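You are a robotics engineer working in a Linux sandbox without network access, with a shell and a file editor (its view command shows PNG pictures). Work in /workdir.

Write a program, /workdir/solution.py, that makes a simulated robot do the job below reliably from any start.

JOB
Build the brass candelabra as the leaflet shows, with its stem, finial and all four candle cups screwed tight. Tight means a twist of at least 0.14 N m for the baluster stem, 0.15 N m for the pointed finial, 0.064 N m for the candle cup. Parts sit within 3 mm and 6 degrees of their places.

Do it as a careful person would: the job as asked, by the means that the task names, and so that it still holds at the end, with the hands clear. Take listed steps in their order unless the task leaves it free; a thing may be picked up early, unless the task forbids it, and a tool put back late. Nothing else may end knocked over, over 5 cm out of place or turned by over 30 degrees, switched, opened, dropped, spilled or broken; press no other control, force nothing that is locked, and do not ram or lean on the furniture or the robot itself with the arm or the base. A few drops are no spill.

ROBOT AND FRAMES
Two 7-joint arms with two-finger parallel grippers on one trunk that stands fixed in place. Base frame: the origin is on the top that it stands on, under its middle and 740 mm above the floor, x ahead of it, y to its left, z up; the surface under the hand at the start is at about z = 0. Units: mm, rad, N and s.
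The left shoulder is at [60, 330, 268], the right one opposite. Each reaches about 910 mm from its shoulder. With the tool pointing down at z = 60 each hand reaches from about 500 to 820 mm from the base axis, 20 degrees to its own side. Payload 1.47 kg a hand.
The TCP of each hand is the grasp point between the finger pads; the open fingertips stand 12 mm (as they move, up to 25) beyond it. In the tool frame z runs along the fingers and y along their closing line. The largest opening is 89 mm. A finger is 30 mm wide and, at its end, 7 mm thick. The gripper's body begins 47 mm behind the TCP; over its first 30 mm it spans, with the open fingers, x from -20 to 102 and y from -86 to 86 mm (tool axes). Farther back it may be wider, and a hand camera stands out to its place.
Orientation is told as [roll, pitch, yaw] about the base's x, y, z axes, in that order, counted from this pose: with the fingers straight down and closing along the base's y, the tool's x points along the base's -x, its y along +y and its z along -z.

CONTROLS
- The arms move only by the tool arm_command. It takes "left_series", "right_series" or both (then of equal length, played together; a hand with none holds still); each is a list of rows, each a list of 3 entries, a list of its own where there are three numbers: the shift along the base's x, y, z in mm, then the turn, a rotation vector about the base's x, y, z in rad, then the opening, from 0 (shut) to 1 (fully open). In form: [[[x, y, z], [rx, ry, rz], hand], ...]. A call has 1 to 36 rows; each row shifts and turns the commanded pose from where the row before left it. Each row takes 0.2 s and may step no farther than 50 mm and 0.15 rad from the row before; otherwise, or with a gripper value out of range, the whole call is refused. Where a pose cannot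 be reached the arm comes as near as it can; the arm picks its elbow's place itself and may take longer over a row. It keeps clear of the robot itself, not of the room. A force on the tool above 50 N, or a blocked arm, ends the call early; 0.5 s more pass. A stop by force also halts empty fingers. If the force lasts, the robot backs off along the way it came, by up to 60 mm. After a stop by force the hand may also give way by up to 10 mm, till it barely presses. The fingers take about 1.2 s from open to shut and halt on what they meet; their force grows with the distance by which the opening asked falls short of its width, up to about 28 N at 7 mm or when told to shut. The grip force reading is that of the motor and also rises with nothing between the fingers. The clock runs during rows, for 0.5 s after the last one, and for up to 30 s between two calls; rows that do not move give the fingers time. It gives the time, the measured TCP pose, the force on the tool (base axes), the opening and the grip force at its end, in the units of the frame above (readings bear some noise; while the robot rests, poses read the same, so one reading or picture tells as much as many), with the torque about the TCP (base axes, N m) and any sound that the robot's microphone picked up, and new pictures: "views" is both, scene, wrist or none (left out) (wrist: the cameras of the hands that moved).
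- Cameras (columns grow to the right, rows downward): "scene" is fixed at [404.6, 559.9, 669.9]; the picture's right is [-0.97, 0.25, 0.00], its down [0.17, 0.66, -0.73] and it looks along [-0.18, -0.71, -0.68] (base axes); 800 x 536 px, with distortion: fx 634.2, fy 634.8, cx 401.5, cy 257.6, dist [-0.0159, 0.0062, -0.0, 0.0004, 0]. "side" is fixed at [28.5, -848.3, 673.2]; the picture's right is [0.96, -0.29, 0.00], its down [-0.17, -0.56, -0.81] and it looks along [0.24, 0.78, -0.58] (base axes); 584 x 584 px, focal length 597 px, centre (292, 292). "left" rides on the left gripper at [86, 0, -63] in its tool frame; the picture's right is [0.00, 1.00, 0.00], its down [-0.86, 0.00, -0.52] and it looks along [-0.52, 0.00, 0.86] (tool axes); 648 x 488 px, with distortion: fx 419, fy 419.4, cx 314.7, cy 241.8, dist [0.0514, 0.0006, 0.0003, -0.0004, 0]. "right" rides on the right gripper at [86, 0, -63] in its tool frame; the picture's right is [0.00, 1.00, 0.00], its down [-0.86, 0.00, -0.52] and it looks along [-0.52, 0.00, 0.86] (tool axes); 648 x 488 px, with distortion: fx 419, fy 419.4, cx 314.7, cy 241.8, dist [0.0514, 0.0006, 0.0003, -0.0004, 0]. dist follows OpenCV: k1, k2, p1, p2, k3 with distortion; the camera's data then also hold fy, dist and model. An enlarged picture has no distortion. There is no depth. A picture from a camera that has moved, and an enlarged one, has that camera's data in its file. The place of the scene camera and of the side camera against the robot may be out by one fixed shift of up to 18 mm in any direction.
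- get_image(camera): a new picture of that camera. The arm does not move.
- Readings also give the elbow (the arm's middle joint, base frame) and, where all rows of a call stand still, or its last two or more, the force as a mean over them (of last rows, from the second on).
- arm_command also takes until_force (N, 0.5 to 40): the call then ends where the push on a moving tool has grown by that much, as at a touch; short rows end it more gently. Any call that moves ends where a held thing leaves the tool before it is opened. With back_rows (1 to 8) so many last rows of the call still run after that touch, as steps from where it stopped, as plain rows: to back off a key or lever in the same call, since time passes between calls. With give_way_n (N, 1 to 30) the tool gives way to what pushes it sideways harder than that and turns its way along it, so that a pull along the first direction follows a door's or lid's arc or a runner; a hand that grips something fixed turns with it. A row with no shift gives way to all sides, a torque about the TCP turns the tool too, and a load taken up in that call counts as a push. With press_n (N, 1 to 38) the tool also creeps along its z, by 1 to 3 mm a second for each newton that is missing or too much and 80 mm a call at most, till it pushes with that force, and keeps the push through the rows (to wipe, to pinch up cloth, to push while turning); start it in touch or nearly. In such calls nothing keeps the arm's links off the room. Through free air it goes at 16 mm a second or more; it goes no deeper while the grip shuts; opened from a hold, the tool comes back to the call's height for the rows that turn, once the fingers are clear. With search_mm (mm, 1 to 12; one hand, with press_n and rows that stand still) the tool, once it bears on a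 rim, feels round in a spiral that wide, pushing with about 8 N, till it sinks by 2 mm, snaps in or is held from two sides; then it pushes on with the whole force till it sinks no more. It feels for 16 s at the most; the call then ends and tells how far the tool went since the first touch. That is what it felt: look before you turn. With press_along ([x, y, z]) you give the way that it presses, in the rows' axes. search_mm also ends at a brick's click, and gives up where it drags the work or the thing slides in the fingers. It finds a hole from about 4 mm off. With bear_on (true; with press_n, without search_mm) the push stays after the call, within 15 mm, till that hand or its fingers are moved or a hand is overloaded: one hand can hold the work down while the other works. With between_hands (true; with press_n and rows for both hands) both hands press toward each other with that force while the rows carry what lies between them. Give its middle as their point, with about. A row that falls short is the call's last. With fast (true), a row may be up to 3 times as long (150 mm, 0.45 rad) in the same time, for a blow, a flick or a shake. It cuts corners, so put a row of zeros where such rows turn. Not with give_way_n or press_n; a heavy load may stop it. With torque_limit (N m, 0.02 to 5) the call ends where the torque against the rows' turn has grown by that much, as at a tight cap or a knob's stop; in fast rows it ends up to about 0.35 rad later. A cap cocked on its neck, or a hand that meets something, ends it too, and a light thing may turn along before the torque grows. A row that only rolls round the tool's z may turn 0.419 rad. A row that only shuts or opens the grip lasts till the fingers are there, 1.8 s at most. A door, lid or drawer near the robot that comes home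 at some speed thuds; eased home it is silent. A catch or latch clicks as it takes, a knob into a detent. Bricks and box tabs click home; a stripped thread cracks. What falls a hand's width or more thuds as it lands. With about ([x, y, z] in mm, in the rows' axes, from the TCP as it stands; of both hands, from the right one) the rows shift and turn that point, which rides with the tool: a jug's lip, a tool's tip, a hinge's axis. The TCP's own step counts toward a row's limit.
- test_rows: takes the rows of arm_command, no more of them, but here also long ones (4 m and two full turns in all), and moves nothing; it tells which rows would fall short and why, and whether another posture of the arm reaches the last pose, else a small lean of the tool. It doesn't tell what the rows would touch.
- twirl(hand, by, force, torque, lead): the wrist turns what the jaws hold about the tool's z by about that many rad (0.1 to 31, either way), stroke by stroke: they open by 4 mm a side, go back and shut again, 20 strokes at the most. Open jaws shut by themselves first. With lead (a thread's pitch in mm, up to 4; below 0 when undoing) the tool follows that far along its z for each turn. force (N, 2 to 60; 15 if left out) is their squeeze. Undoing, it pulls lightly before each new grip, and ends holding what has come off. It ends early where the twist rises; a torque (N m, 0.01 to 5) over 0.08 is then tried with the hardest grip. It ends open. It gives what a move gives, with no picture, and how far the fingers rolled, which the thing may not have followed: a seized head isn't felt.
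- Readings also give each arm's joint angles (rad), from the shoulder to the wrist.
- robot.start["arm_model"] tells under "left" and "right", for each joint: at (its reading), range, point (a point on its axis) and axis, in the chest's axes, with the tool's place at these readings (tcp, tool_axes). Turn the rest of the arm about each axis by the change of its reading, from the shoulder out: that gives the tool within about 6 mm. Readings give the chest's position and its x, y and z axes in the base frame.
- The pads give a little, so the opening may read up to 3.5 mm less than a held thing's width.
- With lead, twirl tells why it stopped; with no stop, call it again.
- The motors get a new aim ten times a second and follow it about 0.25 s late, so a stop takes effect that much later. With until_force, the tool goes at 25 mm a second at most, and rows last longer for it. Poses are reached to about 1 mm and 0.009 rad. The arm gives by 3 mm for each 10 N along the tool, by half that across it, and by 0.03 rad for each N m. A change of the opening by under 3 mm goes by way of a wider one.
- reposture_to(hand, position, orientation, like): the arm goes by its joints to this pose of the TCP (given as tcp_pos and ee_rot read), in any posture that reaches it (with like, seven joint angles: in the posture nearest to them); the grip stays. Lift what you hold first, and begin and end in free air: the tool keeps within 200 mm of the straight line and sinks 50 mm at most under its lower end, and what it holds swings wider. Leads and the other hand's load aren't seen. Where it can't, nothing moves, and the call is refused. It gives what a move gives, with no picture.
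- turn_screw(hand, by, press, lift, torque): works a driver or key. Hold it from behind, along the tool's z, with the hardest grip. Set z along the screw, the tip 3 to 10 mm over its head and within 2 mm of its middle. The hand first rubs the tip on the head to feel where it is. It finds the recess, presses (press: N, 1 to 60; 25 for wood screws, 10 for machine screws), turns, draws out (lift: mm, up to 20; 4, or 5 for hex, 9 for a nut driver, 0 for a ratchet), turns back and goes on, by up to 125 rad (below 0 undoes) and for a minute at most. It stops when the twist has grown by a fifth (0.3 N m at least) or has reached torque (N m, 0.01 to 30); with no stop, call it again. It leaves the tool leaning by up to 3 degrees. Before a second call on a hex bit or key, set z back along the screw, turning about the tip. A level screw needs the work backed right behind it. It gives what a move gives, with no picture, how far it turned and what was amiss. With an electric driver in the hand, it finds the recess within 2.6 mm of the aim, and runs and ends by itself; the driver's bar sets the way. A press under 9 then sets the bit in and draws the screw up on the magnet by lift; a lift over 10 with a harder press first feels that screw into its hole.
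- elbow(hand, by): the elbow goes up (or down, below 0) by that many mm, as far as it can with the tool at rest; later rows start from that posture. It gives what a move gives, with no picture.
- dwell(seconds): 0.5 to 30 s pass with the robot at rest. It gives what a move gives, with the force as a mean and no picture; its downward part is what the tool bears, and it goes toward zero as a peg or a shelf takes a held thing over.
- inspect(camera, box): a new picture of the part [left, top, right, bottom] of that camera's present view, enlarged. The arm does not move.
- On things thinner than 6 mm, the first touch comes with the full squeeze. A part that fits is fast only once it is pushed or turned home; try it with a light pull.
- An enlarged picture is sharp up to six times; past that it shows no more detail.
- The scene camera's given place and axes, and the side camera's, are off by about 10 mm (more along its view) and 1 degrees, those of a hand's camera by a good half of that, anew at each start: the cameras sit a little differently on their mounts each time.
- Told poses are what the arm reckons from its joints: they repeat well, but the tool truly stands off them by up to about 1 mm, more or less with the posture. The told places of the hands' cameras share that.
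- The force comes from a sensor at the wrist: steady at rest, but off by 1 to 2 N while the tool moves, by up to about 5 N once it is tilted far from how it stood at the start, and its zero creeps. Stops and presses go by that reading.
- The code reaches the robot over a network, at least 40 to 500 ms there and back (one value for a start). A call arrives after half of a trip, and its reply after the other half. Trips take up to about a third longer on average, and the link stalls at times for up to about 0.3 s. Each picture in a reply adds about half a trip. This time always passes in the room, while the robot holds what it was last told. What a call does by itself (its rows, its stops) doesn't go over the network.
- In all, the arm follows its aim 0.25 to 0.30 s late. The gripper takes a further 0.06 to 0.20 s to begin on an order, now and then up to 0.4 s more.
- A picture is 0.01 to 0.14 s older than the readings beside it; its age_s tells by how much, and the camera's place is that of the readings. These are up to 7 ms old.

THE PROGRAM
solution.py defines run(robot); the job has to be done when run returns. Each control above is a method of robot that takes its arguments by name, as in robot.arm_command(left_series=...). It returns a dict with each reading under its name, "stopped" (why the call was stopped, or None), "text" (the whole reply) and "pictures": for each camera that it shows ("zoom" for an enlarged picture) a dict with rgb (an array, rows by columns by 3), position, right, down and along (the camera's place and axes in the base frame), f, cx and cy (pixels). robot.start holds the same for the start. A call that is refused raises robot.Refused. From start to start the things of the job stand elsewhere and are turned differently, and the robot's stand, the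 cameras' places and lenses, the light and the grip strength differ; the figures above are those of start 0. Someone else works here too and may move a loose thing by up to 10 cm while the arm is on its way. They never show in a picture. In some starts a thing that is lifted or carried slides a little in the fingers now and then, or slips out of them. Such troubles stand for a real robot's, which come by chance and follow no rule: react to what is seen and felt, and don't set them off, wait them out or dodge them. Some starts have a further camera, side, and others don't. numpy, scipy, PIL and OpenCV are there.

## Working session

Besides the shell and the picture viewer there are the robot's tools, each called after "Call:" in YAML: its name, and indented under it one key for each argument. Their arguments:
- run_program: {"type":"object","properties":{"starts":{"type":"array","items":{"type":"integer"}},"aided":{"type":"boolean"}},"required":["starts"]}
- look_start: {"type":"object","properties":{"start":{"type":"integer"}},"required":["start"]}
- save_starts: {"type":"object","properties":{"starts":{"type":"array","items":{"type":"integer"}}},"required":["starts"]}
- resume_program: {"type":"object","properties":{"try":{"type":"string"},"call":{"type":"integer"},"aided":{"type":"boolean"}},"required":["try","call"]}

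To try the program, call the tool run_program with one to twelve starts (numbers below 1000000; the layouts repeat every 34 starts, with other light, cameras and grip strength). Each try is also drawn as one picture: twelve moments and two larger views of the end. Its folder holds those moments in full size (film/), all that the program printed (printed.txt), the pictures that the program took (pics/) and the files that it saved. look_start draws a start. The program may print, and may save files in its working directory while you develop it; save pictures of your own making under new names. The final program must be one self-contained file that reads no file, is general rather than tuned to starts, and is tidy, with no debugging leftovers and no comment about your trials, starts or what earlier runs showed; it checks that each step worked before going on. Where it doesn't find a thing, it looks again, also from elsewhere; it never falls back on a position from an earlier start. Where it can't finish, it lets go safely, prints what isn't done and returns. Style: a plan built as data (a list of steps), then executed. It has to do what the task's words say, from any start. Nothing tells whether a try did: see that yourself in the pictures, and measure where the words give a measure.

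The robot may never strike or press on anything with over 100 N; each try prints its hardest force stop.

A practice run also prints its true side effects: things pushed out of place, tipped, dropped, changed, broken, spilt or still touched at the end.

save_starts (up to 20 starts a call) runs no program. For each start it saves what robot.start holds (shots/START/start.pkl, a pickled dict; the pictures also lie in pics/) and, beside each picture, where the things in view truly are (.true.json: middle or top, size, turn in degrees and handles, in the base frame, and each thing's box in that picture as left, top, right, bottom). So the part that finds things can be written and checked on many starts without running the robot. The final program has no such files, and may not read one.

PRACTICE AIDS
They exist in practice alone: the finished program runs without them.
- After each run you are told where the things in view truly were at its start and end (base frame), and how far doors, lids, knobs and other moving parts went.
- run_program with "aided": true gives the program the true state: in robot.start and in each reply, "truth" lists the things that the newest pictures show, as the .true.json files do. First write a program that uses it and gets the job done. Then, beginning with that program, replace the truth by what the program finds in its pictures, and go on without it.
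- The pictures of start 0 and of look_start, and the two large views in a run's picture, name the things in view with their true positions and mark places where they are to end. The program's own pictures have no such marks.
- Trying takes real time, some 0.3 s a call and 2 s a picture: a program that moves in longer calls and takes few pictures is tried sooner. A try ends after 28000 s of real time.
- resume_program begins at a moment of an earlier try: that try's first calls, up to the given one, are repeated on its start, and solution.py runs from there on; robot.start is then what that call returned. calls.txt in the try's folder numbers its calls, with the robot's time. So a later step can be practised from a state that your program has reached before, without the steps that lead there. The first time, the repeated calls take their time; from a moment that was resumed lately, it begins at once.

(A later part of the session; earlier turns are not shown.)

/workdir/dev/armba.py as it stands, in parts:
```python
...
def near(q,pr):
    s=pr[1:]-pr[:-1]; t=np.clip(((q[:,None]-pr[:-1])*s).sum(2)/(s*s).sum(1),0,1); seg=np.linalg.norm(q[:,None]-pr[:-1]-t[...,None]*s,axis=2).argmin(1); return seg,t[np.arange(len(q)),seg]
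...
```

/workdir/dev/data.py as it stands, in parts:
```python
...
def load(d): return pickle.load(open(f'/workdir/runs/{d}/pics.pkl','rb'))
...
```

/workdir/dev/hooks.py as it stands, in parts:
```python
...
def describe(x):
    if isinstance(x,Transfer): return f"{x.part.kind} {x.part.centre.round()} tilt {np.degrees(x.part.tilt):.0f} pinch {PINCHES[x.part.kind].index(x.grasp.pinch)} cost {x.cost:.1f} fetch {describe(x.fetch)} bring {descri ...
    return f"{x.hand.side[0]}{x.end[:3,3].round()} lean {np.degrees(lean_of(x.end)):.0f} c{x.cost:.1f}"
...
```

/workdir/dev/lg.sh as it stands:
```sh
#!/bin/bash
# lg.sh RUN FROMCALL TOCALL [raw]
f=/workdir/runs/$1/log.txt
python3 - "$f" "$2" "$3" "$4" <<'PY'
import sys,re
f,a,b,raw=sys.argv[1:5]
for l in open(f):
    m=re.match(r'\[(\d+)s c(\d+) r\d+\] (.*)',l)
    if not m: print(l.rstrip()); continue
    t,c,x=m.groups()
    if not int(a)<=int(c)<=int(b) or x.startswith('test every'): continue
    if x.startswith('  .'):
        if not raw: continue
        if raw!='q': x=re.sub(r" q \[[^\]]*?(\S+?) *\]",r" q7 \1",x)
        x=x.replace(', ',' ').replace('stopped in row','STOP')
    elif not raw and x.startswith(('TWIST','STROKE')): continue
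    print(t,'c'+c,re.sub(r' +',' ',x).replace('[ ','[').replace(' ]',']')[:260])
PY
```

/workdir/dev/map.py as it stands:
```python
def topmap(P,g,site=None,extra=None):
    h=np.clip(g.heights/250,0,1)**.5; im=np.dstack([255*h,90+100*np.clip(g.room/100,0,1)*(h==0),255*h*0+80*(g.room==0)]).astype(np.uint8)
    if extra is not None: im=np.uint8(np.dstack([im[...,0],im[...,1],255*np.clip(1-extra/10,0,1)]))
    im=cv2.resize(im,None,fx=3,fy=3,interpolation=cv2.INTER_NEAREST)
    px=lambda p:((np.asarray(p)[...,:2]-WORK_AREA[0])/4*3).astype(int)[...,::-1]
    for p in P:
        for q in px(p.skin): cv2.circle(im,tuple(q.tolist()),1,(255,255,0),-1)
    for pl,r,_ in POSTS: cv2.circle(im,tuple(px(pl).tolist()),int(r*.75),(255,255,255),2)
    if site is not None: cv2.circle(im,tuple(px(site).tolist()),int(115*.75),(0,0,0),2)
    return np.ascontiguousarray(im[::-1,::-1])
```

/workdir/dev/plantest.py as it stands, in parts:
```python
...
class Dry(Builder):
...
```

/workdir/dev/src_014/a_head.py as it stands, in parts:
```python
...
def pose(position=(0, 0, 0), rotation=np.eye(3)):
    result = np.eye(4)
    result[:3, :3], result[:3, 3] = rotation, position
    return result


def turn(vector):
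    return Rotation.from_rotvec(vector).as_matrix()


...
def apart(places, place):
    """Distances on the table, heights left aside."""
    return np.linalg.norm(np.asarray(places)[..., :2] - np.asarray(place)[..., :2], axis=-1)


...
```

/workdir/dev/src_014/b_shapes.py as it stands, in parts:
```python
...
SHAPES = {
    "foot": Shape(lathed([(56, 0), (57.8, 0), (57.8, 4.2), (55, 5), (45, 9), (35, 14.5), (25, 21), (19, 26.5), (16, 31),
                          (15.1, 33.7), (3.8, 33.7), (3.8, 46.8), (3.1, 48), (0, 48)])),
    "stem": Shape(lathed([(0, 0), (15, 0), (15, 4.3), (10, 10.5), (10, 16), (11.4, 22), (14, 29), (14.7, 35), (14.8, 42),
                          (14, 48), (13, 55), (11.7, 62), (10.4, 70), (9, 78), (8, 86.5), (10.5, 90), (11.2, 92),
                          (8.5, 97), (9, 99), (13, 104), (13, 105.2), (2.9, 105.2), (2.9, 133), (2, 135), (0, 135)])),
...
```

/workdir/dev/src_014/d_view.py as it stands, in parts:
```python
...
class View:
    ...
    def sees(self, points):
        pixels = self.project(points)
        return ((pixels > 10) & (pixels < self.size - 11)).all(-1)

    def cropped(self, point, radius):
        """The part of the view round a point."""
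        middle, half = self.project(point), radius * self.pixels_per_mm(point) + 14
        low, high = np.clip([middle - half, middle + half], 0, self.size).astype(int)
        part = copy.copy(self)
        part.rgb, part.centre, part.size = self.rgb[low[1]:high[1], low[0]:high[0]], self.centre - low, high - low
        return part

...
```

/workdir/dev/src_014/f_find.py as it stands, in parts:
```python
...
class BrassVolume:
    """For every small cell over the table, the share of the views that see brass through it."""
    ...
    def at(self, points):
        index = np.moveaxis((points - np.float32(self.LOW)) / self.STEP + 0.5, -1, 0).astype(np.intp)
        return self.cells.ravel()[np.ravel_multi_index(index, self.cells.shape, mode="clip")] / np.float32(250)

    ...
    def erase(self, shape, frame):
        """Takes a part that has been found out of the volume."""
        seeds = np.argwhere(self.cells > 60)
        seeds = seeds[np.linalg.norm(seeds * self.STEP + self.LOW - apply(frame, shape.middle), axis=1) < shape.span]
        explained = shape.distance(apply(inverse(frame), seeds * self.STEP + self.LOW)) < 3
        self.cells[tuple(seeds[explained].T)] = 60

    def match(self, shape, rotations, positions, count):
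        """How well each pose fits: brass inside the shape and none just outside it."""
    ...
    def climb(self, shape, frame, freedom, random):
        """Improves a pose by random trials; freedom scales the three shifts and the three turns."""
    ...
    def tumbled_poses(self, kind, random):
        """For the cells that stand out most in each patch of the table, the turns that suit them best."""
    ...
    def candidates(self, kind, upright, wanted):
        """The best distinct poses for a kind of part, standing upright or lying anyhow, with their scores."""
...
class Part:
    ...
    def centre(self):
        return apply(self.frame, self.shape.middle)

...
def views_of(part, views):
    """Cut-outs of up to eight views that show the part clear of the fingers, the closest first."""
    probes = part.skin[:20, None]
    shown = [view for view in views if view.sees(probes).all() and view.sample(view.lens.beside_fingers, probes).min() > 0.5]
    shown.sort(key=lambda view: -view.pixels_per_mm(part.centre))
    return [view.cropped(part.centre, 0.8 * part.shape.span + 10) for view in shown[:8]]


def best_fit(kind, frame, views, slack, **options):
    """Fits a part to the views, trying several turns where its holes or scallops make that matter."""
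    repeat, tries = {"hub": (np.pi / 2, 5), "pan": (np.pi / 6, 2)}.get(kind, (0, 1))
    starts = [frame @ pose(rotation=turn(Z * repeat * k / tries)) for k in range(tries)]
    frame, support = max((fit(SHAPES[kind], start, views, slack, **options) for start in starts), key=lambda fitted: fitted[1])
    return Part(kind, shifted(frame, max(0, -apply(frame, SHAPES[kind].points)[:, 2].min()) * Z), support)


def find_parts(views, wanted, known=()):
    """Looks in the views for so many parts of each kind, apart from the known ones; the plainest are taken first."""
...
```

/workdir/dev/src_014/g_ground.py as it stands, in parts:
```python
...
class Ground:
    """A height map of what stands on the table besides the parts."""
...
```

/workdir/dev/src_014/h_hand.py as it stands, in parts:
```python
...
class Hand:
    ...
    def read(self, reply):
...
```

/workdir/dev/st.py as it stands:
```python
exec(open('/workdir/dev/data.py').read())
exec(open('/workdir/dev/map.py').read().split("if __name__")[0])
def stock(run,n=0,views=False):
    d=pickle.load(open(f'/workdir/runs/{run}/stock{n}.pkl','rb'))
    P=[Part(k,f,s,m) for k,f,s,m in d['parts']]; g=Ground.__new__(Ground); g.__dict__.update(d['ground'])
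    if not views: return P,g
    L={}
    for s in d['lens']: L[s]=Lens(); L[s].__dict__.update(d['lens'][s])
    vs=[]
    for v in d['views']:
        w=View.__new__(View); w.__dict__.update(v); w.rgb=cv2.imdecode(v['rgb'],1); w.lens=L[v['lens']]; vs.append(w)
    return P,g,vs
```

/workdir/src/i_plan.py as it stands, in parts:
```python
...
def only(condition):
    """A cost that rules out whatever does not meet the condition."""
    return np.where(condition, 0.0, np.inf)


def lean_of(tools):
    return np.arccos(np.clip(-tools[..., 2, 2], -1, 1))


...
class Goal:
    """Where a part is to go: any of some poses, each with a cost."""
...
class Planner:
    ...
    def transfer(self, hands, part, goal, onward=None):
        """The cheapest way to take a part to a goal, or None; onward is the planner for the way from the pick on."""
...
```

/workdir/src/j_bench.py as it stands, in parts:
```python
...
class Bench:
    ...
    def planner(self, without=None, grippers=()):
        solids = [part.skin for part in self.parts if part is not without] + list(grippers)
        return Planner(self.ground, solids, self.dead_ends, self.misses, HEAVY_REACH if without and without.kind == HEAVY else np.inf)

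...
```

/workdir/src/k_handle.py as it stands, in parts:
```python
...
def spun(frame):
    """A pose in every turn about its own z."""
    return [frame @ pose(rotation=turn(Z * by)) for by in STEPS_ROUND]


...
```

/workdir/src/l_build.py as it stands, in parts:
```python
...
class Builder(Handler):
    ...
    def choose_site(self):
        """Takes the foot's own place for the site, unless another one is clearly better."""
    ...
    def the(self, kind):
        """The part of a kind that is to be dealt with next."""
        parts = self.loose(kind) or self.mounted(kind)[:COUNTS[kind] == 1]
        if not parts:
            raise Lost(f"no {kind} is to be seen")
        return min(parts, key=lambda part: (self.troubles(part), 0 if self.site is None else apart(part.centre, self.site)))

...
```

```bash
cd /workdir && cat > dev/t78.py <<'E'
import sys
__name__='x'
exec(open('/workdir/dev/plantest.py').read())
s=pickle.load(open(f'/workdir/runs/017_start78/stock0.pkl','rb'))
g=Ground.__new__(Ground); g.__dict__.update(s['ground']); P=[Part(k,f,u,m) for k,f,u,m in s['parts']]
b=Dry(R); b.parts=P; b.ground=g; b.stale=False
b.choose_site(); foot=b.the('foot')
lifted=Goal(spun(pose(foot.frame[:3, 3] + 60 * Z)), lambda grasp, tools: 0)
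for h in b.hands:
    t=b.planner(foot).transfer([h],foot,lifted); print(h.side,t and describe(t))
for site in [b.site,(400,400),(380,380),(350,300),(330,200),(360,180)]:
  goal = Goal(spun(pose((*site, 0))), lambda grasp, tools: only(lean_of(tools) < 1.1))
  for h in b.hands:
    t=b.planner(foot).transfer([h],foot,goal); print(site,h.side,t and describe(t))
print(g.at(g.room,b.site),g.at(g.elbow_room,b.site))
im=np.uint8(np.clip(g.heights*3,0,255)); im=cv2.cvtColor(im,cv2.COLOR_GRAY2BGR)
for p in P:
    for q in p.skin: im[int((q[0]+40)/4),int((q[1]+500)/4)]=(0,200,255)
cv2.circle(im,(int((b.site[1]+500)/4),int((b.site[0]+40)/4)),15,(0,0,255))
cv2.imwrite('/workdir/view/g78.png',cv2.resize(im[::-1,::-1],None,fx=3,fy=3,interpolation=0))
E
python3 dev/t78.py
```

```text
   SITE [234.44 280.4   24.05] 9.446487 [428. 412.] 3.6702797
left foot [234. 280.  24.] tilt 0 pinch 1 cost 5.4 fetch l[233. 283.  66.] lean 15 c1.3 bring l[233. 283. 126.] lean 15 c1.4
right foot [234. 280.  24.] tilt 0 pinch 1 cost 4.8 fetch r[235. 284.  66.] lean 15 c0.6 bring r[234. 284. 126.] lean 15 c2.0
[428. 412.] left foot [234. 280.  24.] tilt 0 pinch 1 cost 4.4 fetch l[233. 283.  66.] lean 15 c1.3 bring l[425. 414.  65.] lean 15 c0.4
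[428. 412.] right None
(400, 400) left foot [234. 280.  24.] tilt 0 pinch 1 cost 4.4 fetch l[233. 283.  66.] lean 15 c1.3 bring l[397. 402.  65.] lean 15 c0.4
(400, 400) right None
(380, 380) left foot [234. 280.  24.] tilt 0 pinch 1 cost 4.4 fetch l[233. 283.  66.] lean 15 c1.3 bring l[377. 382.  65.] lean 15 c0.4
(380, 380) right None
(350, 300) left foot [234. 280.  24.] tilt 0 pinch 1 cost 4.5 fetch l[233. 283.  66.] lean 15 c1.3 bring l[348. 302.  65.] lean 15 c0.5
(350, 300) right foot [234. 280.  24.] tilt 0 pinch 1 cost 3.1 fetch r[235. 284.  66.] lean 15 c0.6 bring r[352. 303.  65.] lean 15 c0.3
(330, 200) left foot [234. 280.  24.] tilt 0 pinch 1 cost 4.5 fetch l[233. 283.  66.] lean 15 c1.3 bring l[327. 199.  65.] lean 15 c0.5
(330, 200) right foot [234. 280.  24.] tilt 0 pinch 1 cost 3.1 fetch r[235. 284.  66.] lean 15 c0.6 bring r[332. 203.  65.] lean 15 c0.3
(360, 180) left foot [234. 280.  24.] tilt 0 pinch 1 cost 4.4 fetch l[233. 283.  66.] lean 15 c1.3 bring l[357. 179.  65.] lean 15 c0.4
(360, 180) right foot [234. 280.  24.] tilt 0 pinch 1 cost 3.1 fetch r[235. 284.  66.] lean 15 c0.6 bring r[362. 183.  65.] lean 15 c0.3Traceback (most recent call last):
  File "/workdir/dev/t78.py", line 15, in <module>
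    print(g.at(g.room,b.site),g.at(g.elbow_room,b.site))
          ~~~~^^^^^^^^^^^^^^^
  File "/workdir/src/g_ground.py", line 63, in at
    return ndimage.map_coordinates(values, index, order=0, mode="nearest")
           ~~~~~~~~~~~~~~~~~~~~~~~^^^^^^^^^^^^^^^^^^^^^^^^^^^^^^^^^^^^^^^^
    raise RuntimeError('input and output rank must be > 0')
RuntimeError: input and output rank must be > 0
```

```bash
cd /workdir && dev/lg.sh 017_start78 1828 1845 r | cut -c1-230; cat dev/resume_hook.py; cat > dev/t78b.py <<'E'
exec(open('/workdir/dev/st.py').read())
P,g,vs=stock('017_start78',3,True)
pt=np.array([403,-135,14.])
ims=[]
for v in vs:
    if v.sees(pt[None,None]).all():
        c=v.cropped(pt,60); ims.append(cv2.resize(c.rgb,(240,240))); 
print(len(vs),len(ims))
ims=ims[:24]; ims+=[np.zeros((240,240,3),np.uint8)]*(-len(ims)%6)
cv2.imwrite('/workdir/view/c78.png',np.vstack([np.hstack(ims[i:i+6]) for i in range(0,len(ims),6)])[:,:,::-1])
DEBUG=[]
F=find_parts(vs,{'cup':1},[p for p in P if p.mounted])
for r,p in DEBUG: print(round(r,2),p.centre.round(),round(p.tilt,2),round(p.support,2))
E
python3 dev/t78b.py
```

```text
3093 c1828  . l [360.0 -139.2 329.7] [0.01 0. -1.82] F [-0.1 0.1 -1.2] T [-0.01 -0.05 -0.06] g 40.5 q7 2.33 left joints allow a turn about the tool's z of: [5.585 -0.698]
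3093 c1828 SETBACK mount ('cup', 4) there is no way to take the cup there
3093 c1828 PICK cup [360. -140. 21.] tilt 0 pinch 0 cost 2.8 fetch l[360. -140. 45.] lean 0 c0.0 bring l[280. -120. 45.] lean 0 c2.7
3100 c1829  . l [359.2 -140.2 330.7] [-0.01 0. 1.57] F [0.0 0.2 -0.7] T [-0.05 -0.02 -0.05] g 40.5 q7 -0.55
3102 c1831  . l [358.1 -140.0 173.9] [-0. -0. 1.57] F [0.0 0.2 -0.6] T [-0.05 -0.02 -0.05] g 42.3 q7 -0.55 left joints allow a turn about the tool's z of: [2.618 -4.189]
3104 c1833  . l [358.3 -140.2 173.7] [-0.01 -0. 3.12] F [0.0 0.2 -0.6] T [-0.04 -0.04 -0.05] g 42.3 q7 0.95 left joints allow a turn about the tool's z of: [4.189 -2.269]
3106 c1835  . l [358.0 -140.4 173.8] [0. -0. 1.56] F [-0.2 0.5 -0.7] T [-0.08 -0.05 -0.05] g 42.3 q7 -0.56 left joints allow a turn about the tool's z of: [2.618 -4.189]
3106 c1836 FIT 156 cup at [359.75 -141.09 0.04] moved [-0.02 -0.59 -0.] [0.02 0.03 1.64] support 0.47
3111 c1837  . l [360.0 -140.5 80.0] [-0. -0. 1.57] F [-0.1 0.2 -0.7] T [-0.05 -0.02 -0.04] g 42.3 q7 -0.54 left joints allow a turn about the tool's z of: [3.142 -4.189]
3113 c1838  . l [358.8 -141.0 44.7] [-0. 0. 1.57] F [-0.3 0.4 -0.7] T [-0.07 -0.04 -0.05] g 42.3 q7 -0.55 left joints allow a turn about the tool's z of: [3.142 -4.189]
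3114 c1839  . l [360.5 -141.9 44.4] [-0. 0.01 1.57] F [-0.1 0.3 -0.7] T [-0.04 -0.04 -0.05] g 42.3 q7 -0.55 left joints allow a turn about the tool's z of: [3.142 -4.189]
3116 c1840  . l [360.4 -141.8 44.2] [-0. 0.01 1.57] F [-0.3 0.3 -0.7] T [-0.06 -0.02 -0.05] g 27.9 q7 -0.55 left joints allow a turn about the tool's z of: [3.142 -4.189]
3118 c1841  . l [360.1 -141.5 64.6] [-0. 0.01 1.57] F [0.0 0.2 -1.6] T [-0.04 -0.02 -0.05] g 27.9 q7 -0.55 left joints allow a turn about the tool's z of: [3.142 -4.189]
3118 c1841 BRING l[281. -120. 44.] lean 0 c2.4
3120 c1842  . l [359.4 -141.5 267.2] [-0.01 0.02 1.57] F [-0.3 0.0 1.0] T [-0.01 -0.04 -0.07] g 0.0 q7 -0.55 left joints allow a turn about the tool's z of: [2.618 -3.665] STOP 7 (left hand): the held thing left the tool; the comm
3122 c1843  . l [358.3 -140.0 260.4] [-0.01 0.01 1.57] F [0.0 0.4 -0.7] T [-0.07 -0.01 -0.05] g 0.0 q7 -0.55
3122 c1843 SETBACK mount ('cup', 4) the cup has slipped out of the fingers
3123 c1844  . l [358.3 -140.0 260.4] [-0.01 0.01 1.57] F [0.1 0.1 -0.8] T [-0.03 0.0 -0.05] g 14.1 q7 -0.55 left joints allow a turn about the tool's z of: [2.618 -3.665]
3124 c1845  . l [358.2 -139.2 314.4] [-0.01 0.01 1.57] F [0.2 0.5 -0.9] T [-0.09 0.02 -0.05] g 14.1 q7 -0.55 left joints allow a turn about the tool's z of: [2.618 -3.665]

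# ---- resume harness
import re
def restore(b,run,upto):
    d=pickle.load(open(f'/workdir/runs/{run}/stock0.pkl','rb'))
    b.parts=[Part(k,f,s,m) for k,f,s,m in d['parts']]; b.ground=Ground.__new__(Ground); b.ground.__dict__.update(d['ground']); b.stale=False; b.surveys=1
    for h in b.hands: h.lens.__dict__.update(d['lens'][h.side]); h.opening=float(h.gap)/FULL_GAP
    L=[l for l in open(f'/workdir/runs/{run}/log.txt') if re.match(r'\[\d+s c(\d+)',l) and int(re.match(r'\[\d+s c(\d+)',l).group(1))<=upto]
    def last(kind):
        n=[int(re.search(r'FIT (\d+)',l).group(1)) for l in L if re.search(r'FIT \d+ '+kind,l)][-3:]
        return pickle.load(open(f'/workdir/runs/{run}/fits/{n[0]:03d}.pkl','rb'))['seen']
    fin=last('finial'); xy=fin[:2,3]; hub=last('hub')
    for k,z in (('foot',0),('stem',33.7),('hub',138.9),('finial',156.9)):
        p=b.loose(k)[0]; p.mounted=p.tight=p.checked=True; p.frame=pose((*xy,z),upended(hub,Z) if k=="hub" else np.eye(3))
    b.site=xy
def run(robot):
    class R(_Count): pass
    r=_Count(robot); s0=pickle.load(open(f'/workdir/shots/{int(RUN.split("start")[1])%34}/start.pkl','rb'))
    r.start=dict(robot.start); r.start.setdefault('arm_model',s0['arm_model']); r.start['pictures']=s0['pictures']
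    b=Builder(r); restore(b,RUN,CALL); globals().update(TRIES=2)
    try:
        for c in (1,2,3,4):
            note("STEP",("mount","arm",c)); assert b.perform("mount","arm",c)
        for k in range(ROUNDS):
            b.mounted('arm')[k%4].mounted=False
            note('STEP',('mount','arm',4)); assert b.perform("mount","arm",4)
        for kind in MORE:
            for c in (1,2,3,4):
                note('STEP',('mount',kind,c)); b.perform('mount',kind,c)
        b.perform('withdraw')
    except Exception: note(traceback.format_exc()); raise
32 17
0.11 [566. 217.  21.] 0.0 0.08
0.1 [ 566. -456.   21.] 0.0 0.06
0.08 [ 283. -510.   21.] 0.0 0.05
0.06 [377. 665.  21.] 0.0 0.04
0.35 [ 563. -446.   36.] 2.15 0.15
0.28 [ 564. -454.   42.] 2.11 0.12
0.25 [ 231. -507.   40.] 0.52 0.1
0.21 [557. 213.  43.] 0.41 0.09
0.35 [ 563. -446.   36.] 2.15 0.15
0.28 [ 564. -454.   42.] 2.11 0.12
0.25 [ 231. -507.   40.] 0.52 0.1
0.21 [557. 213.  43.] 0.41 0.09
0.11 [566. 217.  21.] 0.0 0.08
0.1 [ 566. -456.   21.] 0.0 0.06
0.08 [ 283. -510.   21.] 0.0 0.05
0.06 [377. 665.  21.] 0.0 0.04
0.35 [ 563. -446.   36.] 2.15 0.15
0.28 [ 564. -454.   42.] 2.11 0.12
0.25 [ 231. -507.   40.] 0.52 0.1
0.21 [557. 213.  43.] 0.41 0.09
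```

View /workdir/view/c78.png

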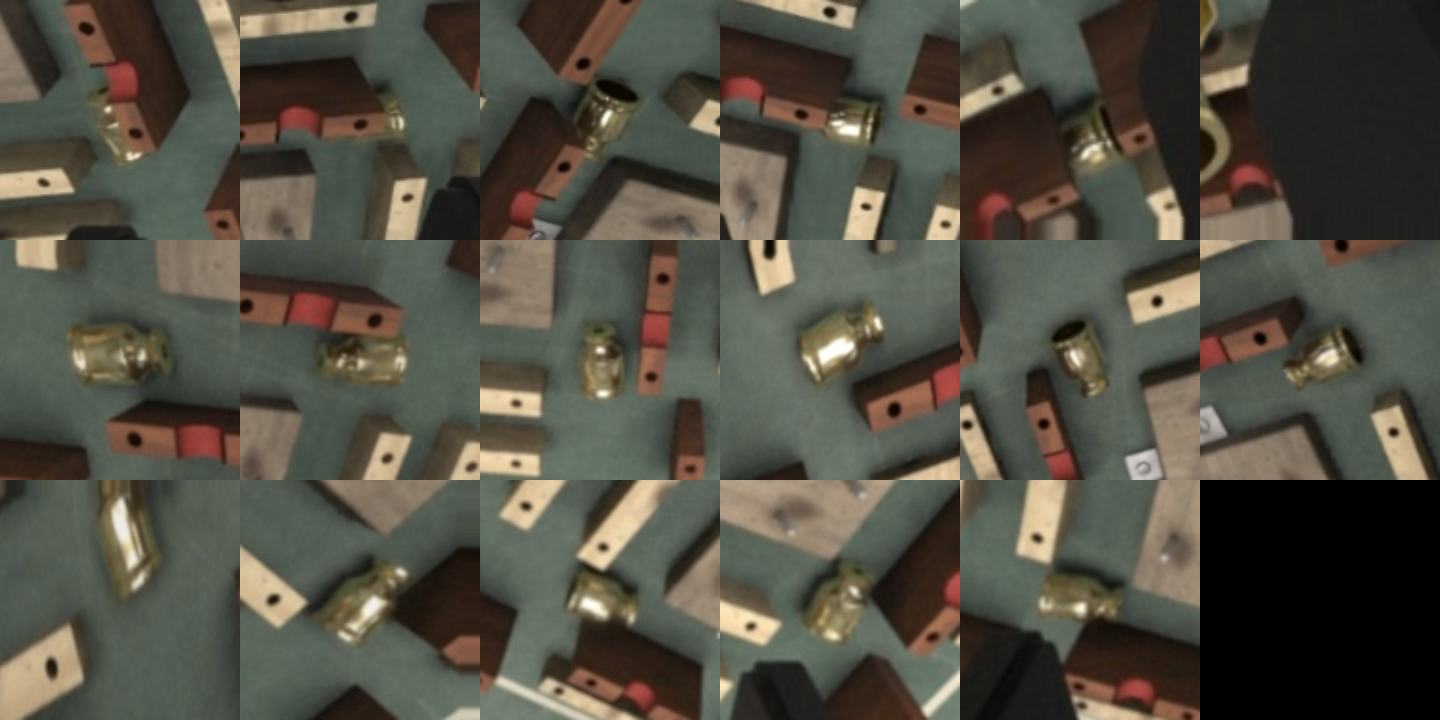

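```bash
cd /workdir && cat src/d_view.py src/e_fit.py
```

```text
# ---------------------------------------------------------------- pictures

CAMERA_ON_TOOL = pose((86, 0, -63), nearest_rotation(np.array([[0, 1, 0], [-0.8564, 0, -0.5163], [-0.5163, 0, 0.8564]]).T))


def ramp(values, low, high):
    return np.clip((np.float32(values) - low) / (high - low), 0, 1)


class Lens:
    """What is learnt about a hand camera: how it really sits on its mount, and its colour cast."""

    def __init__(self):
        self.mount = np.eye(4)
        self.offsets = []
        self.table_tint = np.zeros(2)
        self.beside_fingers = None

    def remount(self, error):
        self.mount = pose(error[:3], turn(np.array(error[3:]) / 1000))


class View:
    """An undistorted picture, with the pose of the tool that took it."""

    def __init__(self, picture, lens, tcp):
        self.lens = lens
        self.screens = self.load = np.zeros((0, 3))  # points on what stands in the way, and on what the hand holds
        self.focal = np.array([picture["f"], picture.get("fy", picture["f"])])
        self.centre = np.array([picture["cx"], picture["cy"]])
        self.rgb = np.ascontiguousarray(picture["rgb"])
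        if "dist" in picture:
            matrix = np.r_[np.c_[np.diag(self.focal), self.centre], [Z]]
            maps = cv2.initUndistortRectifyMap(matrix, np.array(picture["dist"], float), None, matrix,
                                               self.rgb.shape[1::-1], cv2.CV_32FC1)
            self.rgb = cv2.remap(self.rgb, *maps, cv2.INTER_LINEAR, borderMode=cv2.BORDER_REPLICATE)
        self.size = np.array(self.rgb.shape[1::-1])
        axes = nearest_rotation(np.array([picture["right"], picture["down"], picture["along"]]).T)
        tool = pose(picture["position"], axes) @ inverse(CAMERA_ON_TOOL)
        lens.offsets.append(tcp - tool[:3, 3])
        self.tool = shifted(tool, np.mean(lens.offsets, 0))

    @property
    def camera(self):
        return self.tool @ CAMERA_ON_TOOL @ self.lens.mount

    def project(self, points):
        local = apply(inverse(self.camera).astype(points.dtype), points)
        return (local[..., :2] / np.maximum(local[..., 2:], 1) * self.focal + self.centre).astype(np.float32)

    def sample(self, image, points):
        pixels = self.project(points)
        return cv2.remap(image, pixels.reshape(len(points), -1, 2), None, cv2.INTER_LINEAR).reshape(*points.shape[:-1], -1)

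    def sees(self, points):
        pixels = self.project(points)
        return ((pixels > 10) & (pixels < self.size - 11)).all(-1)

    def cropped(self, point, radius):
        """The part of the view round a point."""
        middle, half = self.project(point), radius * self.pixels_per_mm(point) + 14
        low, high = np.clip([middle - half, middle + half], 0, self.size).astype(int)
        part = copy.copy(self)
        part.rgb, part.centre, part.size = self.rgb[low[1]:high[1], low[0]:high[0]], self.centre - low, high - low
        return part

    def hues(self):
        """Redness and yellowness of every pixel, relative to the table's."""
        logs = np.log(cv2.GaussianBlur(self.rgb.astype(np.float32), (0, 0), 0.8) + 6)
        return logs[..., :2] - logs[..., 1:] - np.float32(self.lens.table_tint)

    def brass(self):
        """How much each pixel looks like brass, glare included (0 to 1)."""
        red, yellow = self.hues().transpose(2, 0, 1)
        needed = 0.55 * np.maximum(red, 0) * ramp(-np.float32(self.rgb[..., 0]), -235, -170)
        hue = ramp(yellow - needed, 0.03, 0.14) * ramp(self.rgb[..., 1], 22, 42) * ramp(red, -0.1, -0.03)
        return np.maximum(hue, ramp(self.rgb[..., 0], 225, 245))

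    def table(self):
        """How much each pixel looks like the bare table (0 to 1)."""
        return (1 - ramp(np.linalg.norm(self.hues(), axis=2), 0.07, 0.12)) * ramp(self.rgb[..., 1], 25, 45)

    def rays(self, pixels):
        return np.c_[(pixels - self.centre) / self.focal, np.ones(len(pixels))]

    def pixels_per_mm(self, point):
        return self.focal[0] / length(point - self.camera[:3, 3])


def shared_marks(views):
    """Marks that two views both show: the views' numbers and the two sight lines, in their cameras' axes."""
    sift, matcher = cv2.SIFT_create(1000, contrastThreshold=0.008, enable_precise_upscale=True), cv2.BFMatcher()
    features = []
    for view in views:
        grey = np.uint8(255 * np.sqrt(cv2.cvtColor(view.rgb, cv2.COLOR_RGB2GRAY) / 255))
        spots, descriptors = sift.detectAndCompute(grey, None)
        features.append((unit(view.rays(cv2.KeyPoint_convert(spots))), descriptors))
    owners, rays = [], []
    for i, j in itertools.combinations(range(len(views)), 2):
        matches = sorted((best.distance / second.distance, best.queryIdx, best.trainIdx)
                         for best, second in matcher.knnMatch(features[i][1], features[j][1], k=2))
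        for ratio, first, second in matches[:60]:
            if ratio < 0.75:
                owners.append((i, j))
                rays.append((features[i][0][first], features[j][0][second]))
    return np.array(owners), np.array(rays)


def crossing(views, owners, rays):
    """How far each pair of sight lines miss each other, and the height where they pass."""
    cameras = np.array([view.camera for view in views])[owners]
    origins, lines = cameras[..., :3, 3], (cameras[..., :3, :3] @ rays[..., None])[..., 0]
    base, normal = origins[:, 1] - origins[:, 0], np.cross(lines[:, 0], lines[:, 1])
    reach = (np.cross(base, lines[:, 1]) * normal).sum(1) / (normal ** 2).sum(1)
    return (base * unit(normal)).sum(1) * 400 / np.maximum(reach, 100), origins[:, 0, 2] + reach * lines[:, 0, 2]


def finger_distance(views):
    """Each pixel's distance from the outline of the fingers (negative on them): they alone are dark in every view."""
    grey = np.mean([np.sqrt(cv2.cvtColor(view.rgb, cv2.COLOR_RGB2GRAY) / 255) for view in views], 0)
    lower = grey[len(grey) * 3 // 4:]
    dark = grey < (np.quantile(lower, 0.15) + np.quantile(lower, 0.8)) / 2
    labels = ndimage.label(ndimage.binary_opening(dark, iterations=2))[0]
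    dark = np.isin(labels, 1 + np.argsort(np.bincount(labels.ravel())[1:])[-2:])
    return np.where(dark, 0.5 - ndimage.distance_transform_edt(dark), ndimage.distance_transform_edt(~dark) - 0.5)


def finger_outline():
    """Points on the edges that outline the open fingers, in the tool's frame."""
    edges = (((12, 43.7, 10.5), (-11, 43.7, 10.5)), ((-12.9, 43.7, 7), (-12.9, 43.7, -4)),
             ((16, 48, 10.5), (16, 50.5, 10.5)), ((16, 51.1, 10), (16, 51.1, 3)))
    points = np.concatenate([np.linspace(start, end, 8) for start, end in edges])
    return np.concatenate([points, points * [1, -1, 1]])


def calibrate(lens, views):
    """Finds how the camera sits: sight lines to one mark have to meet, and the fingers have to be where it sees them."""
    owners, rays = shared_marks(views)
    distance, fingers = finger_distance(views), apply(views[0].tool, finger_outline())
    lens.beside_fingers = np.float32(distance > 4)

    def misfit(error):
        lens.remount(error)
        local = apply(inverse(views[0].camera), fingers)
        pixels = local[:, :2] / local[:, 2:] * views[0].focal + views[0].centre
        off = ndimage.map_coordinates(distance, pixels.T[::-1], order=1, mode="nearest")
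        off *= ramp((views[0].size - pixels).min(1), 2, 12)
        return np.r_[off, crossing(views, owners, rays)[0], 0.05 * error]

    error = np.zeros(6)
    for loss, scale in (("soft_l1", 5), ("cauchy", 2), ("cauchy", 0.8)):
        miss, height = crossing(views, owners, rays)
        likely = (np.abs(miss) < 5 * scale + 5) & (height > -40) & (height < 250)
        owners, rays = owners[likely], rays[likely]
        error = least_squares(misfit, error, loss=loss, f_scale=scale).x
        lens.remount(error)
    return error


def learn_table_tint(lens, views):
    """The commonest hue in the views is the table's."""
    hues = np.concatenate([view.hues()[::6, ::6].reshape(-1, 2) for view in views])
    greenish = hues[hues[:, 0] < np.quantile(hues[:, 0], 0.5)]
    lens.table_tint = lens.table_tint + np.median(greenish, 0)


# ---------------------------------------------------------------- fitting a shape to the edges in pictures

def visible_edges(shape, frame, view):
    """Points on the edges that the view shows, the direction across each, and which of them are outlines."""
    eye = apply(inverse(frame), view.camera[:3, 3])
    middle, along, left, right = shape.edges.transpose(1, 0, 2)
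    sight = unit(eye - middle)
    facing = np.c_[(left * sight).sum(1), (right * sight).sum(1)]
    outline = facing[:, 0] * facing[:, 1] < 0
    shown = outline | (shape.sharp & (facing > 0).all(1))
    middle, along, sight, outward = middle[shown], along[shown], sight[shown], (left + right)[shown]
    across = np.where(shape.sharp[shown, None], np.cross(along, sight), outward - sight * (outward * sight).sum(1)[:, None])
    across = unit(across) * np.where((across * outward).sum(1) < 0, -1, 1)[:, None]
    points = apply(frame, middle)

    cell = 1.6 * view.pixels_per_mm(frame[:3, 3])
    everything = np.concatenate([points, apply(frame, shape.points - 1.7 * shape.normals), view.screens])
    cells = np.clip(view.project(everything), 0, view.size) // cell @ [1, view.size[0] // cell + 1]
    cells, depth = cells.astype(int), np.linalg.norm(everything - view.camera[:3, 3], axis=1)
    nearest, count = np.full(cells.max() + 1, np.inf), len(points)
    np.minimum.at(nearest, cells[count:], depth[count:])
    keep = np.flatnonzero((depth[:count] < nearest[cells[:count]] + 4) & view.sees(points))
    keep = keep[np.unique((middle[keep] // 1.5).astype(int), axis=0, return_index=True)[1]]
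    return points[keep], across[keep] @ frame[:3, :3].T, outline[shown][keep]


def edge_marks(view, image, points, across, outline, reach):
    """The strongest changes met across each edge point: how far off they are (mm), and how strong (0 to 1)."""
    step = max(1 / view.pixels_per_mm(points[0]), reach / 30)
    offsets = np.arange(-int(reach / step) - 4, int(reach / step) + 5) * step
    sideways = np.cross(across, unit(points - view.camera[:3, 3]))
    lines = points[:, None] + offsets[:, None] * across[:, None]
    profile = np.mean([view.sample(image, lines + shift * sideways[:, None]) for shift in (-0.5, -0.17, 0.17, 0.5)], 0)
    slope = np.linalg.norm(ndimage.gaussian_filter1d(profile[..., :3], 1.0, axis=1, order=1), axis=2)
    drop = np.roll(profile[..., 3], 3, 1) - np.roll(profile[..., 3], -3, 1)
    drop = np.where(outline[:, None], np.maximum(drop, 0), np.maximum(np.abs(drop), 0.25))
    before, after = np.roll(slope, 1, 1), np.roll(slope, -1, 1)
    strength = (slope > before) * (slope >= after) * slope ** 2 / (slope ** 2 + 0.012 ** 2) * (0.15 + 0.85 * drop)
    strength[:, :3] = strength[:, -3:] = 0
    place = offsets + step * (after - before) / (2 * np.maximum(2 * slope - before - after, 1e-9))
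    best = np.argsort(-strength, axis=1)[:, :4]
    return np.take_along_axis(place, best, 1), np.take_along_axis(strength, best, 1)


def edge_image(view):
    return np.dstack([np.sqrt(view.rgb / np.float32(255)), view.brass()])


def fit(shape, frame, views, slack, axes=np.eye(3), reach=(5, 2, 1), play=0.3):
    """Moves a shape onto its edges in the views; gives its pose and the share of its edges that were found.

    slack: how far it may shift along (mm) and turn about (degrees) the axes; play: how far a view may be off (mm).
    """
    images = [edge_image(view) for view in views]
    stiffness = 1 / np.r_[slack[:3], np.radians(slack[3:]), np.full(2 * len(views), play)] ** 2
    moved, support = np.zeros(len(stiffness)), 0.0
    for width in reach:
        centre, rows, marks = apply(frame, shape.middle), [], []
        for k, (view, image) in enumerate(zip(views, images)):
            points, across, outline = visible_edges(shape, frame, view)
            if len(points) > 10:
                row = np.zeros((len(points), len(stiffness)))
                row[:, :6] = np.c_[across @ axes, np.cross(points - centre, across) @ axes]
                row[:, 6 + 2 * k:8 + 2 * k] = across @ view.camera[:3, :2]
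                rows.append(row)
                marks.append(edge_marks(view, image, points, across, outline, width + play))
        if not rows:
            return frame, 0.0
        rows, (places, strengths) = np.concatenate(rows), np.concatenate(marks, 1)
        change = np.r_[np.zeros(6), moved[6:]]
        moved[6:] = 0
        for blur in np.geomspace(width / 2, max(width / 5, play * 0.7), 12):
            pull = strengths * np.exp(-0.5 * ((places - (rows @ change)[:, None]) / blur) ** 2)
            weight = pull / (pull.sum(1, keepdims=True) + 0.3) / (3 * blur) ** 2
            normal = rows.T @ (rows * weight.sum(1, keepdims=True)) + np.diag(stiffness)
            change = np.linalg.solve(normal, rows.T @ (weight * places).sum(1) - stiffness * moved)
        moved += change
        frame = shifted(turned(frame, axes @ change[3:6], centre), axes @ change[:3])
        support = float(pull.max(1).mean())
    return frame, support
```

```bash
cd /workdir && cat > dev/t78c.py <<'E'
exec(open('/workdir/dev/st.py').read())
import time
for n in (3,4):
    P,g,vs=stock('017_start78',n,True)
    t=time.time(); V=BrassVolume(vs); print('vol',time.time()-t)
    for p in P:
        if p.mounted: V.erase(p.shape,p.frame)
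    t=time.time(); C=V.candidates('cup',False,24); print('cand',time.time()-t)
    t=time.time()
    for sc,f in C:
        part=best_fit('cup',f,views_of(Part('cup',f),vs),(2,2,3,5,5,5),reach=(4,2),play=0.6)
        print(round(sc,2),part.centre.round(),round(part.tilt,2),round(part.support,2),round(sc*part.support/0.125,2))
    print('fit',time.time()-t)
    cv2.imwrite('/workdir/view/v78.png',cv2.resize(V.cells[::-1,::-1,10],None,fx=2,fy=2))
    break
E
python3 dev/t78c.py
```

```text
vol 4.475656986236572
cand 1.3586299419403076
0.32 [ 231. -509.   46.] 0.56 0.1 0.25
0.31 [ 228. -513.   37.] 1.07 0.08 0.19
0.3 [ 563. -446.   39.] 2.03 0.14 0.35
0.29 [ 231. -508.   39.] 1.55 0.08 0.18
0.29 [ 564. -454.   42.] 2.11 0.12 0.28
0.29 [557. 213.  43.] 0.41 0.09 0.21
0.29 [558. 216.  44.] 0.74 0.1 0.22
0.29 [ 228. -511.   35.] 0.7 0.1 0.22
0.28 [ 562. -456.   39.] 2.59 0.09 0.21
0.28 [562. 213.  42.] 2.26 0.1 0.22
0.28 [ 231. -510.   48.] 2.06 0.07 0.17
0.27 [ 232. -507.   50.] 2.78 0.1 0.21
0.27 [ 554. -446.   46.] 1.65 0.16 0.35
0.27 [559. 214.  46.] 2.52 0.1 0.21
0.27 [ 556. -438.   47.] 0.87 0.11 0.23
0.26 [ 552. -441.   54.] 1.01 0.1 0.22
0.26 [ 557. -457.   47.] 0.77 0.1 0.21
0.26 [ 276. -510.   31.] 1.24 0.08 0.17
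0.26 [558. 213.  43.] 0.85 0.1 0.2
0.25 [ 560. -452.   44.] 0.63 0.1 0.21
0.25 [ 554. -453.   46.] 1.5 0.12 0.25
0.25 [ 566. -447.   37.] 1.18 0.11 0.22
0.25 [ 413. -133.   24.] 2.82 0.13 0.26
0.25 [ 395. -135.   16.] 1.65 0.12 0.25
fit 0.7508566379547119
```

View /workdir/view/v78.png

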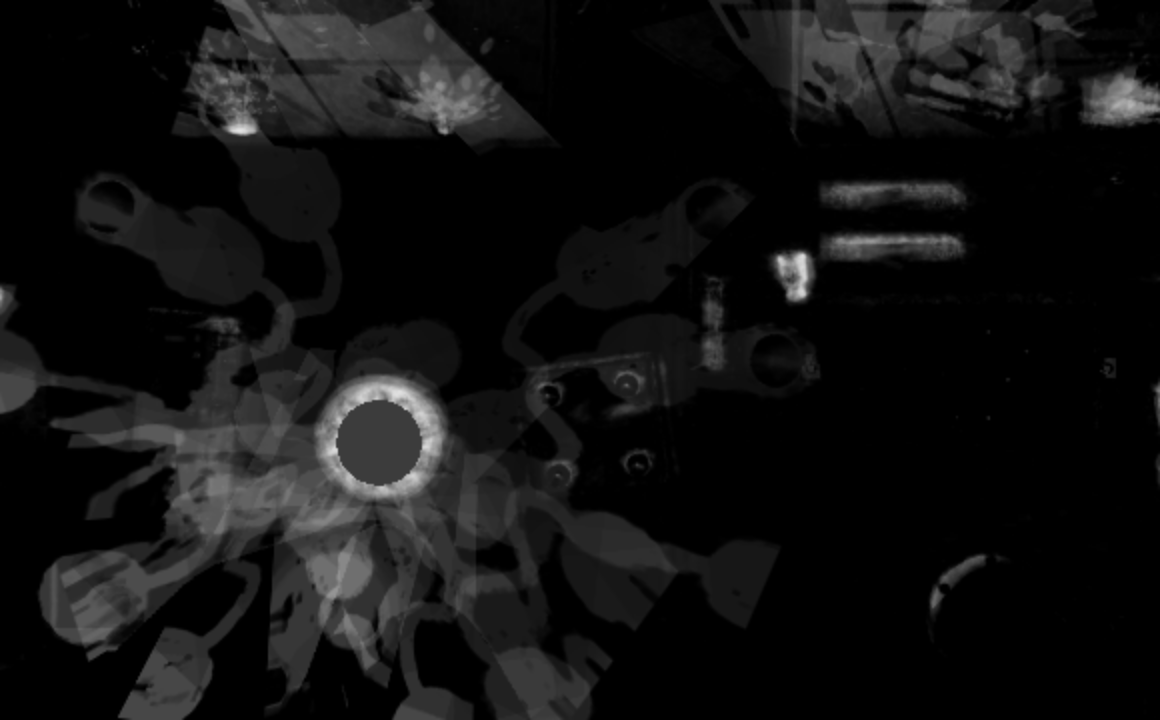

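```bash
cd /workdir && cat src/b_shapes.py | sed -n 1,90p; cat > dev/t78d.py <<'E'
exec(open('/workdir/dev/st.py').read())
import time
P,g,vs=stock('017_start78',3,True)
V=BrassVolume(vs); sh=SHAPES['cup']
print(sh.heart,sh.middle,sh.girth,sh.span)
best=[]
for yaw in np.arange(24)*np.pi/12:
    R_=turn(Z*yaw)@turn(Y*np.pi/2)
    f=pose(np.array([403,-135,14.])-R_@sh.middle,R_)
    best.append((V.climb(sh,f,np.ones(6),np.random.default_rng(0)),yaw))
(sc,f),yaw=max(best,key=lambda e:e[0][0]); print(sc,yaw,Part('cup',f).centre,Part('cup',f).tilt)
part=best_fit('cup',f,views_of(Part('cup',f),vs),(2,2,3,5,5,5),reach=(4,2),play=0.6); print(part.centre,part.tilt,part.support)
for z in range(0,40,4): print(z,[int(100*V.at(np.array([405,y,z]))) for y in range(-159,-110,4)])
rot,pos=V.tumbled_poses('cup',np.random.default_rng(0)); c=pos+rot@sh.middle; near=apart(c,(403,-135))<15; print(len(pos),near.sum(),V.match(sh,rot[near],pos[near],100).max())
E
python3 dev/t78d.py
```

```text
# ---------------------------------------------------------------- shapes of the parts

def resample(corners, step):
    """The polyline through the corners, with points at most `step` apart."""
    corners = np.array(corners, float)
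    pieces = [np.linspace(a, b, int(np.ceil(length(b - a) / step)), endpoint=False) for a, b in itertools.pairwise(corners)]
    return np.concatenate(pieces + [corners[-1:]])


def lathed(profile, at=(0, 0, 0), square=False, scallops=0.0):
    """Rings round a vertical axis, from (radius, height) corners listed with the metal on their left."""
    profile = resample(profile, 1.6)
    count = 24 if square else 8 * int(np.clip(profile[:, 0].max() / 1.9, 4, 22))
    around = np.arange(count) * 2 * np.pi / count
    ring = np.c_[np.cos(around), np.sin(around), np.zeros(count)]
    if square:
        ring /= np.abs(ring).max(1, keepdims=True)
    radius = profile[:, :1] + scallops * np.cos(12 * around) * (profile[:, :1] > 15) * profile[:, 1:] / 10
    return np.maximum(radius, 0.01)[..., None] * ring + profile[:, 1:, None] * Z + at


def bent_tube(path, radius):
    """Rings along a smooth curve through (x, z) corners."""
    curve = CubicSpline(np.r_[0, np.cumsum(np.linalg.norm(np.diff(path, axis=0), axis=1))], np.insert(path, 1, 0, 1))
    along = np.arange(0, curve.x[-1], 1.5)
    across = np.cross(Y, unit(curve(along, 1)))[:, None]
    around = np.arange(24)[:, None] * 2 * np.pi / 24
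    return curve(along)[:, None] + radius * (np.cos(around) * across + np.sin(around) * Y)


class Shape:
    """A surface made of stacks of rings: its facets and the edges between them."""

    def __init__(self, *stacks):
        centres, normals, edges = [], [], []
        for rings in stacks:
            onward = np.roll(rings, -1, 1)
            normal = unit(np.cross(onward[:-1] - rings[1:], onward[1:] - rings[:-1]))
            centres.append((rings[:-1] + rings[1:] + onward[:-1] + onward[1:]).reshape(-1, 3) / 4)
            normals.append(normal.reshape(-1, 3))
            for start, end, *sides in ((rings[1:-1], onward[1:-1], normal[:-1], normal[1:]),
                                       (rings[:-1], rings[1:], normal, np.roll(normal, 1, 1))):
                edges.append(np.stack([(start + end) / 2, end - start, *sides], 2).reshape(-1, 4, 3))
        self.points, self.normals = np.concatenate(centres), np.concatenate(normals)
        self.edges = np.concatenate(edges)
        self.sharp = (self.edges[:, 2] * self.edges[:, 3]).sum(1) < 0.75
        low, high = self.points.min(0), self.points.max(0)
        self.middle, self.height, self.span = (low + high) / 2, high[2], length(high - low)
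        spaced = np.unique((self.points // 4).astype(int), axis=0, return_index=True)[1]
        spaced = np.random.default_rng(0).permutation(spaced)
        self.skin, normals = self.points[spaced], self.normals[spaced]
        self.tree = cKDTree(self.points)
        self.inside, outside = self.skin - 1.5 * normals, self.skin + 5 * normals
        outside = outside[(self.distance(outside) > 3.5) & (((outside - self.middle) * normals).sum(1) > 0)]
        self.outside = np.resize(outside, self.inside.shape)
        self.heart = self.inside[np.linalg.norm(self.inside - self.middle, axis=1).argmin()]
        self.girth = min(high - low)

    def distance(self, points):
        """How far points lie outside the surface (negative within)."""
        distance, nearest = self.tree.query(points)
        return distance * np.sign(((points - self.points[nearest]) * self.normals[nearest]).sum(-1))


HOLE_CIRCLE, ARM_REACH = 19.0, 71.7
QUARTERS = [turn(Z * k * np.pi / 2) for k in range(4)]
SHAPES = {
    "foot": Shape(lathed([(56, 0), (57.8, 0), (57.8, 4.2), (55, 5), (45, 9), (35, 14.5), (25, 21), (19, 26.5), (16, 31),
                          (15.1, 33.7), (3.8, 33.7), (3.8, 46.8), (3.1, 48), (0, 48)])),
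    "stem": Shape(lathed([(0, 0), (15, 0), (15, 4.3), (10, 10.5), (10, 16), (11.4, 22), (14, 29), (14.7, 35), (14.8, 42),
                          (14, 48), (13, 55), (11.7, 62), (10.4, 70), (9, 78), (8, 86.5), (10.5, 90), (11.2, 92),
                          (8.5, 97), (9, 99), (13, 104), (13, 105.2), (2.9, 105.2), (2.9, 133), (2, 135), (0, 135)])),
    "hub": Shape(lathed([(3.2, 2), (3.2, 0), (26.5, 0), (27.9, 1.4), (27.9, 16.3), (26.5, 18), (3.2, 18), (3.2, 16)]),
                 *(lathed([(5, 18), (4, 18), (4, 0), (5, 0)], HOLE_CIRCLE * quarter @ X, square=True)
                   for quarter in QUARTERS)),
    "finial": Shape(lathed([(0, 0), (9.9, 0), (9.9, 3.4), (7, 7), (6.7, 18), (7.5, 21), (6, 26), (10, 33), (11.8, 38),
                            (11.8, 43), (9.9, 49), (5.7, 57.4), (1, 68), (0, 68)])),
    "arm": Shape(lathed([(0, 0), (3, 0), (4, 1.6), (4, 17), (5.5, 17), (5.5, 31.8), (0, 31.8)], square=True),
                 bent_tube([(5.3, 25.4), (17.3, 30.3), (21.7, 28.3), (32.2, 17.7), (41.6, 6.9), (47.2, 4.3), (60.2, 5.3),
                            (64.9, 9.3), (71.2, 20.5), (71.7, 26.8), (71.7, 34)], 4.3),
                 lathed([(4.3, 34), (7, 36.8), (4.7, 39.8), (10, 43.3), (10, 46), (2.7, 46), (2.7, 57), (1.9, 58), (0, 58)],
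                        ARM_REACH * X)),
    "pan": Shape(lathed([(3.8, 1), (3.8, 0), (21.8, 0), (24, 10), (22.4, 10), (20.8, 2.3), (3.8, 2.3), (3.8, 1)],
                        scallops=0.55)),
    "cup": Shape(lathed([(0, 0), (9.9, 0), (9.9, 3), (7.5, 6.5), (8, 9), (9.5, 12), (12.9, 15.6), (13.4, 22), (13.4, 30),
                         (13.8, 36), (14.4, 40), (14.4, 41.5), (11.4, 41.5), (11.4, 20), (0, 20)])),
}
[ 3.32 -3.71 18.5 ] [ 0.    0.   20.75] 28.709455822462694 58.05786516264505
0.3421066999435425 0.5235987755982988 [ 402.31 -135.54   11.29] 1.4798245552585456
[ 402.88 -134.95   13.87] 1.5454572769294772 0.24430281350336192
0 [8, 18, 28, 63, 76, 72, 63, 65, 52, 34, 20, 15, 0]
4 [10, 11, 33, 76, 70, 72, 58, 61, 55, 46, 16, 0, 2]
8 [6, 15, 43, 82, 66, 60, 54, 50, 64, 57, 4, 4, 0]
12 [3, 26, 40, 84, 75, 52, 40, 48, 59, 58, 18, 3, 0]
16 [13, 28, 36, 79, 78, 56, 44, 40, 46, 54, 18, 10, 2]
20 [23, 24, 30, 63, 77, 62, 56, 32, 45, 41, 11, 12, 6]
24 [24, 24, 24, 46, 70, 57, 47, 49, 47, 24, 6, 12, 10]
28 [25, 22, 28, 36, 59, 43, 41, 51, 41, 22, 10, 8, 20]
32 [23, 21, 23, 35, 41, 34, 37, 42, 38, 26, 16, 3, 10]
36 [23, 17, 24, 24, 37, 30, 28, 38, 36, 25, 21, 9, 4]
27000 848 0.21291684
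```

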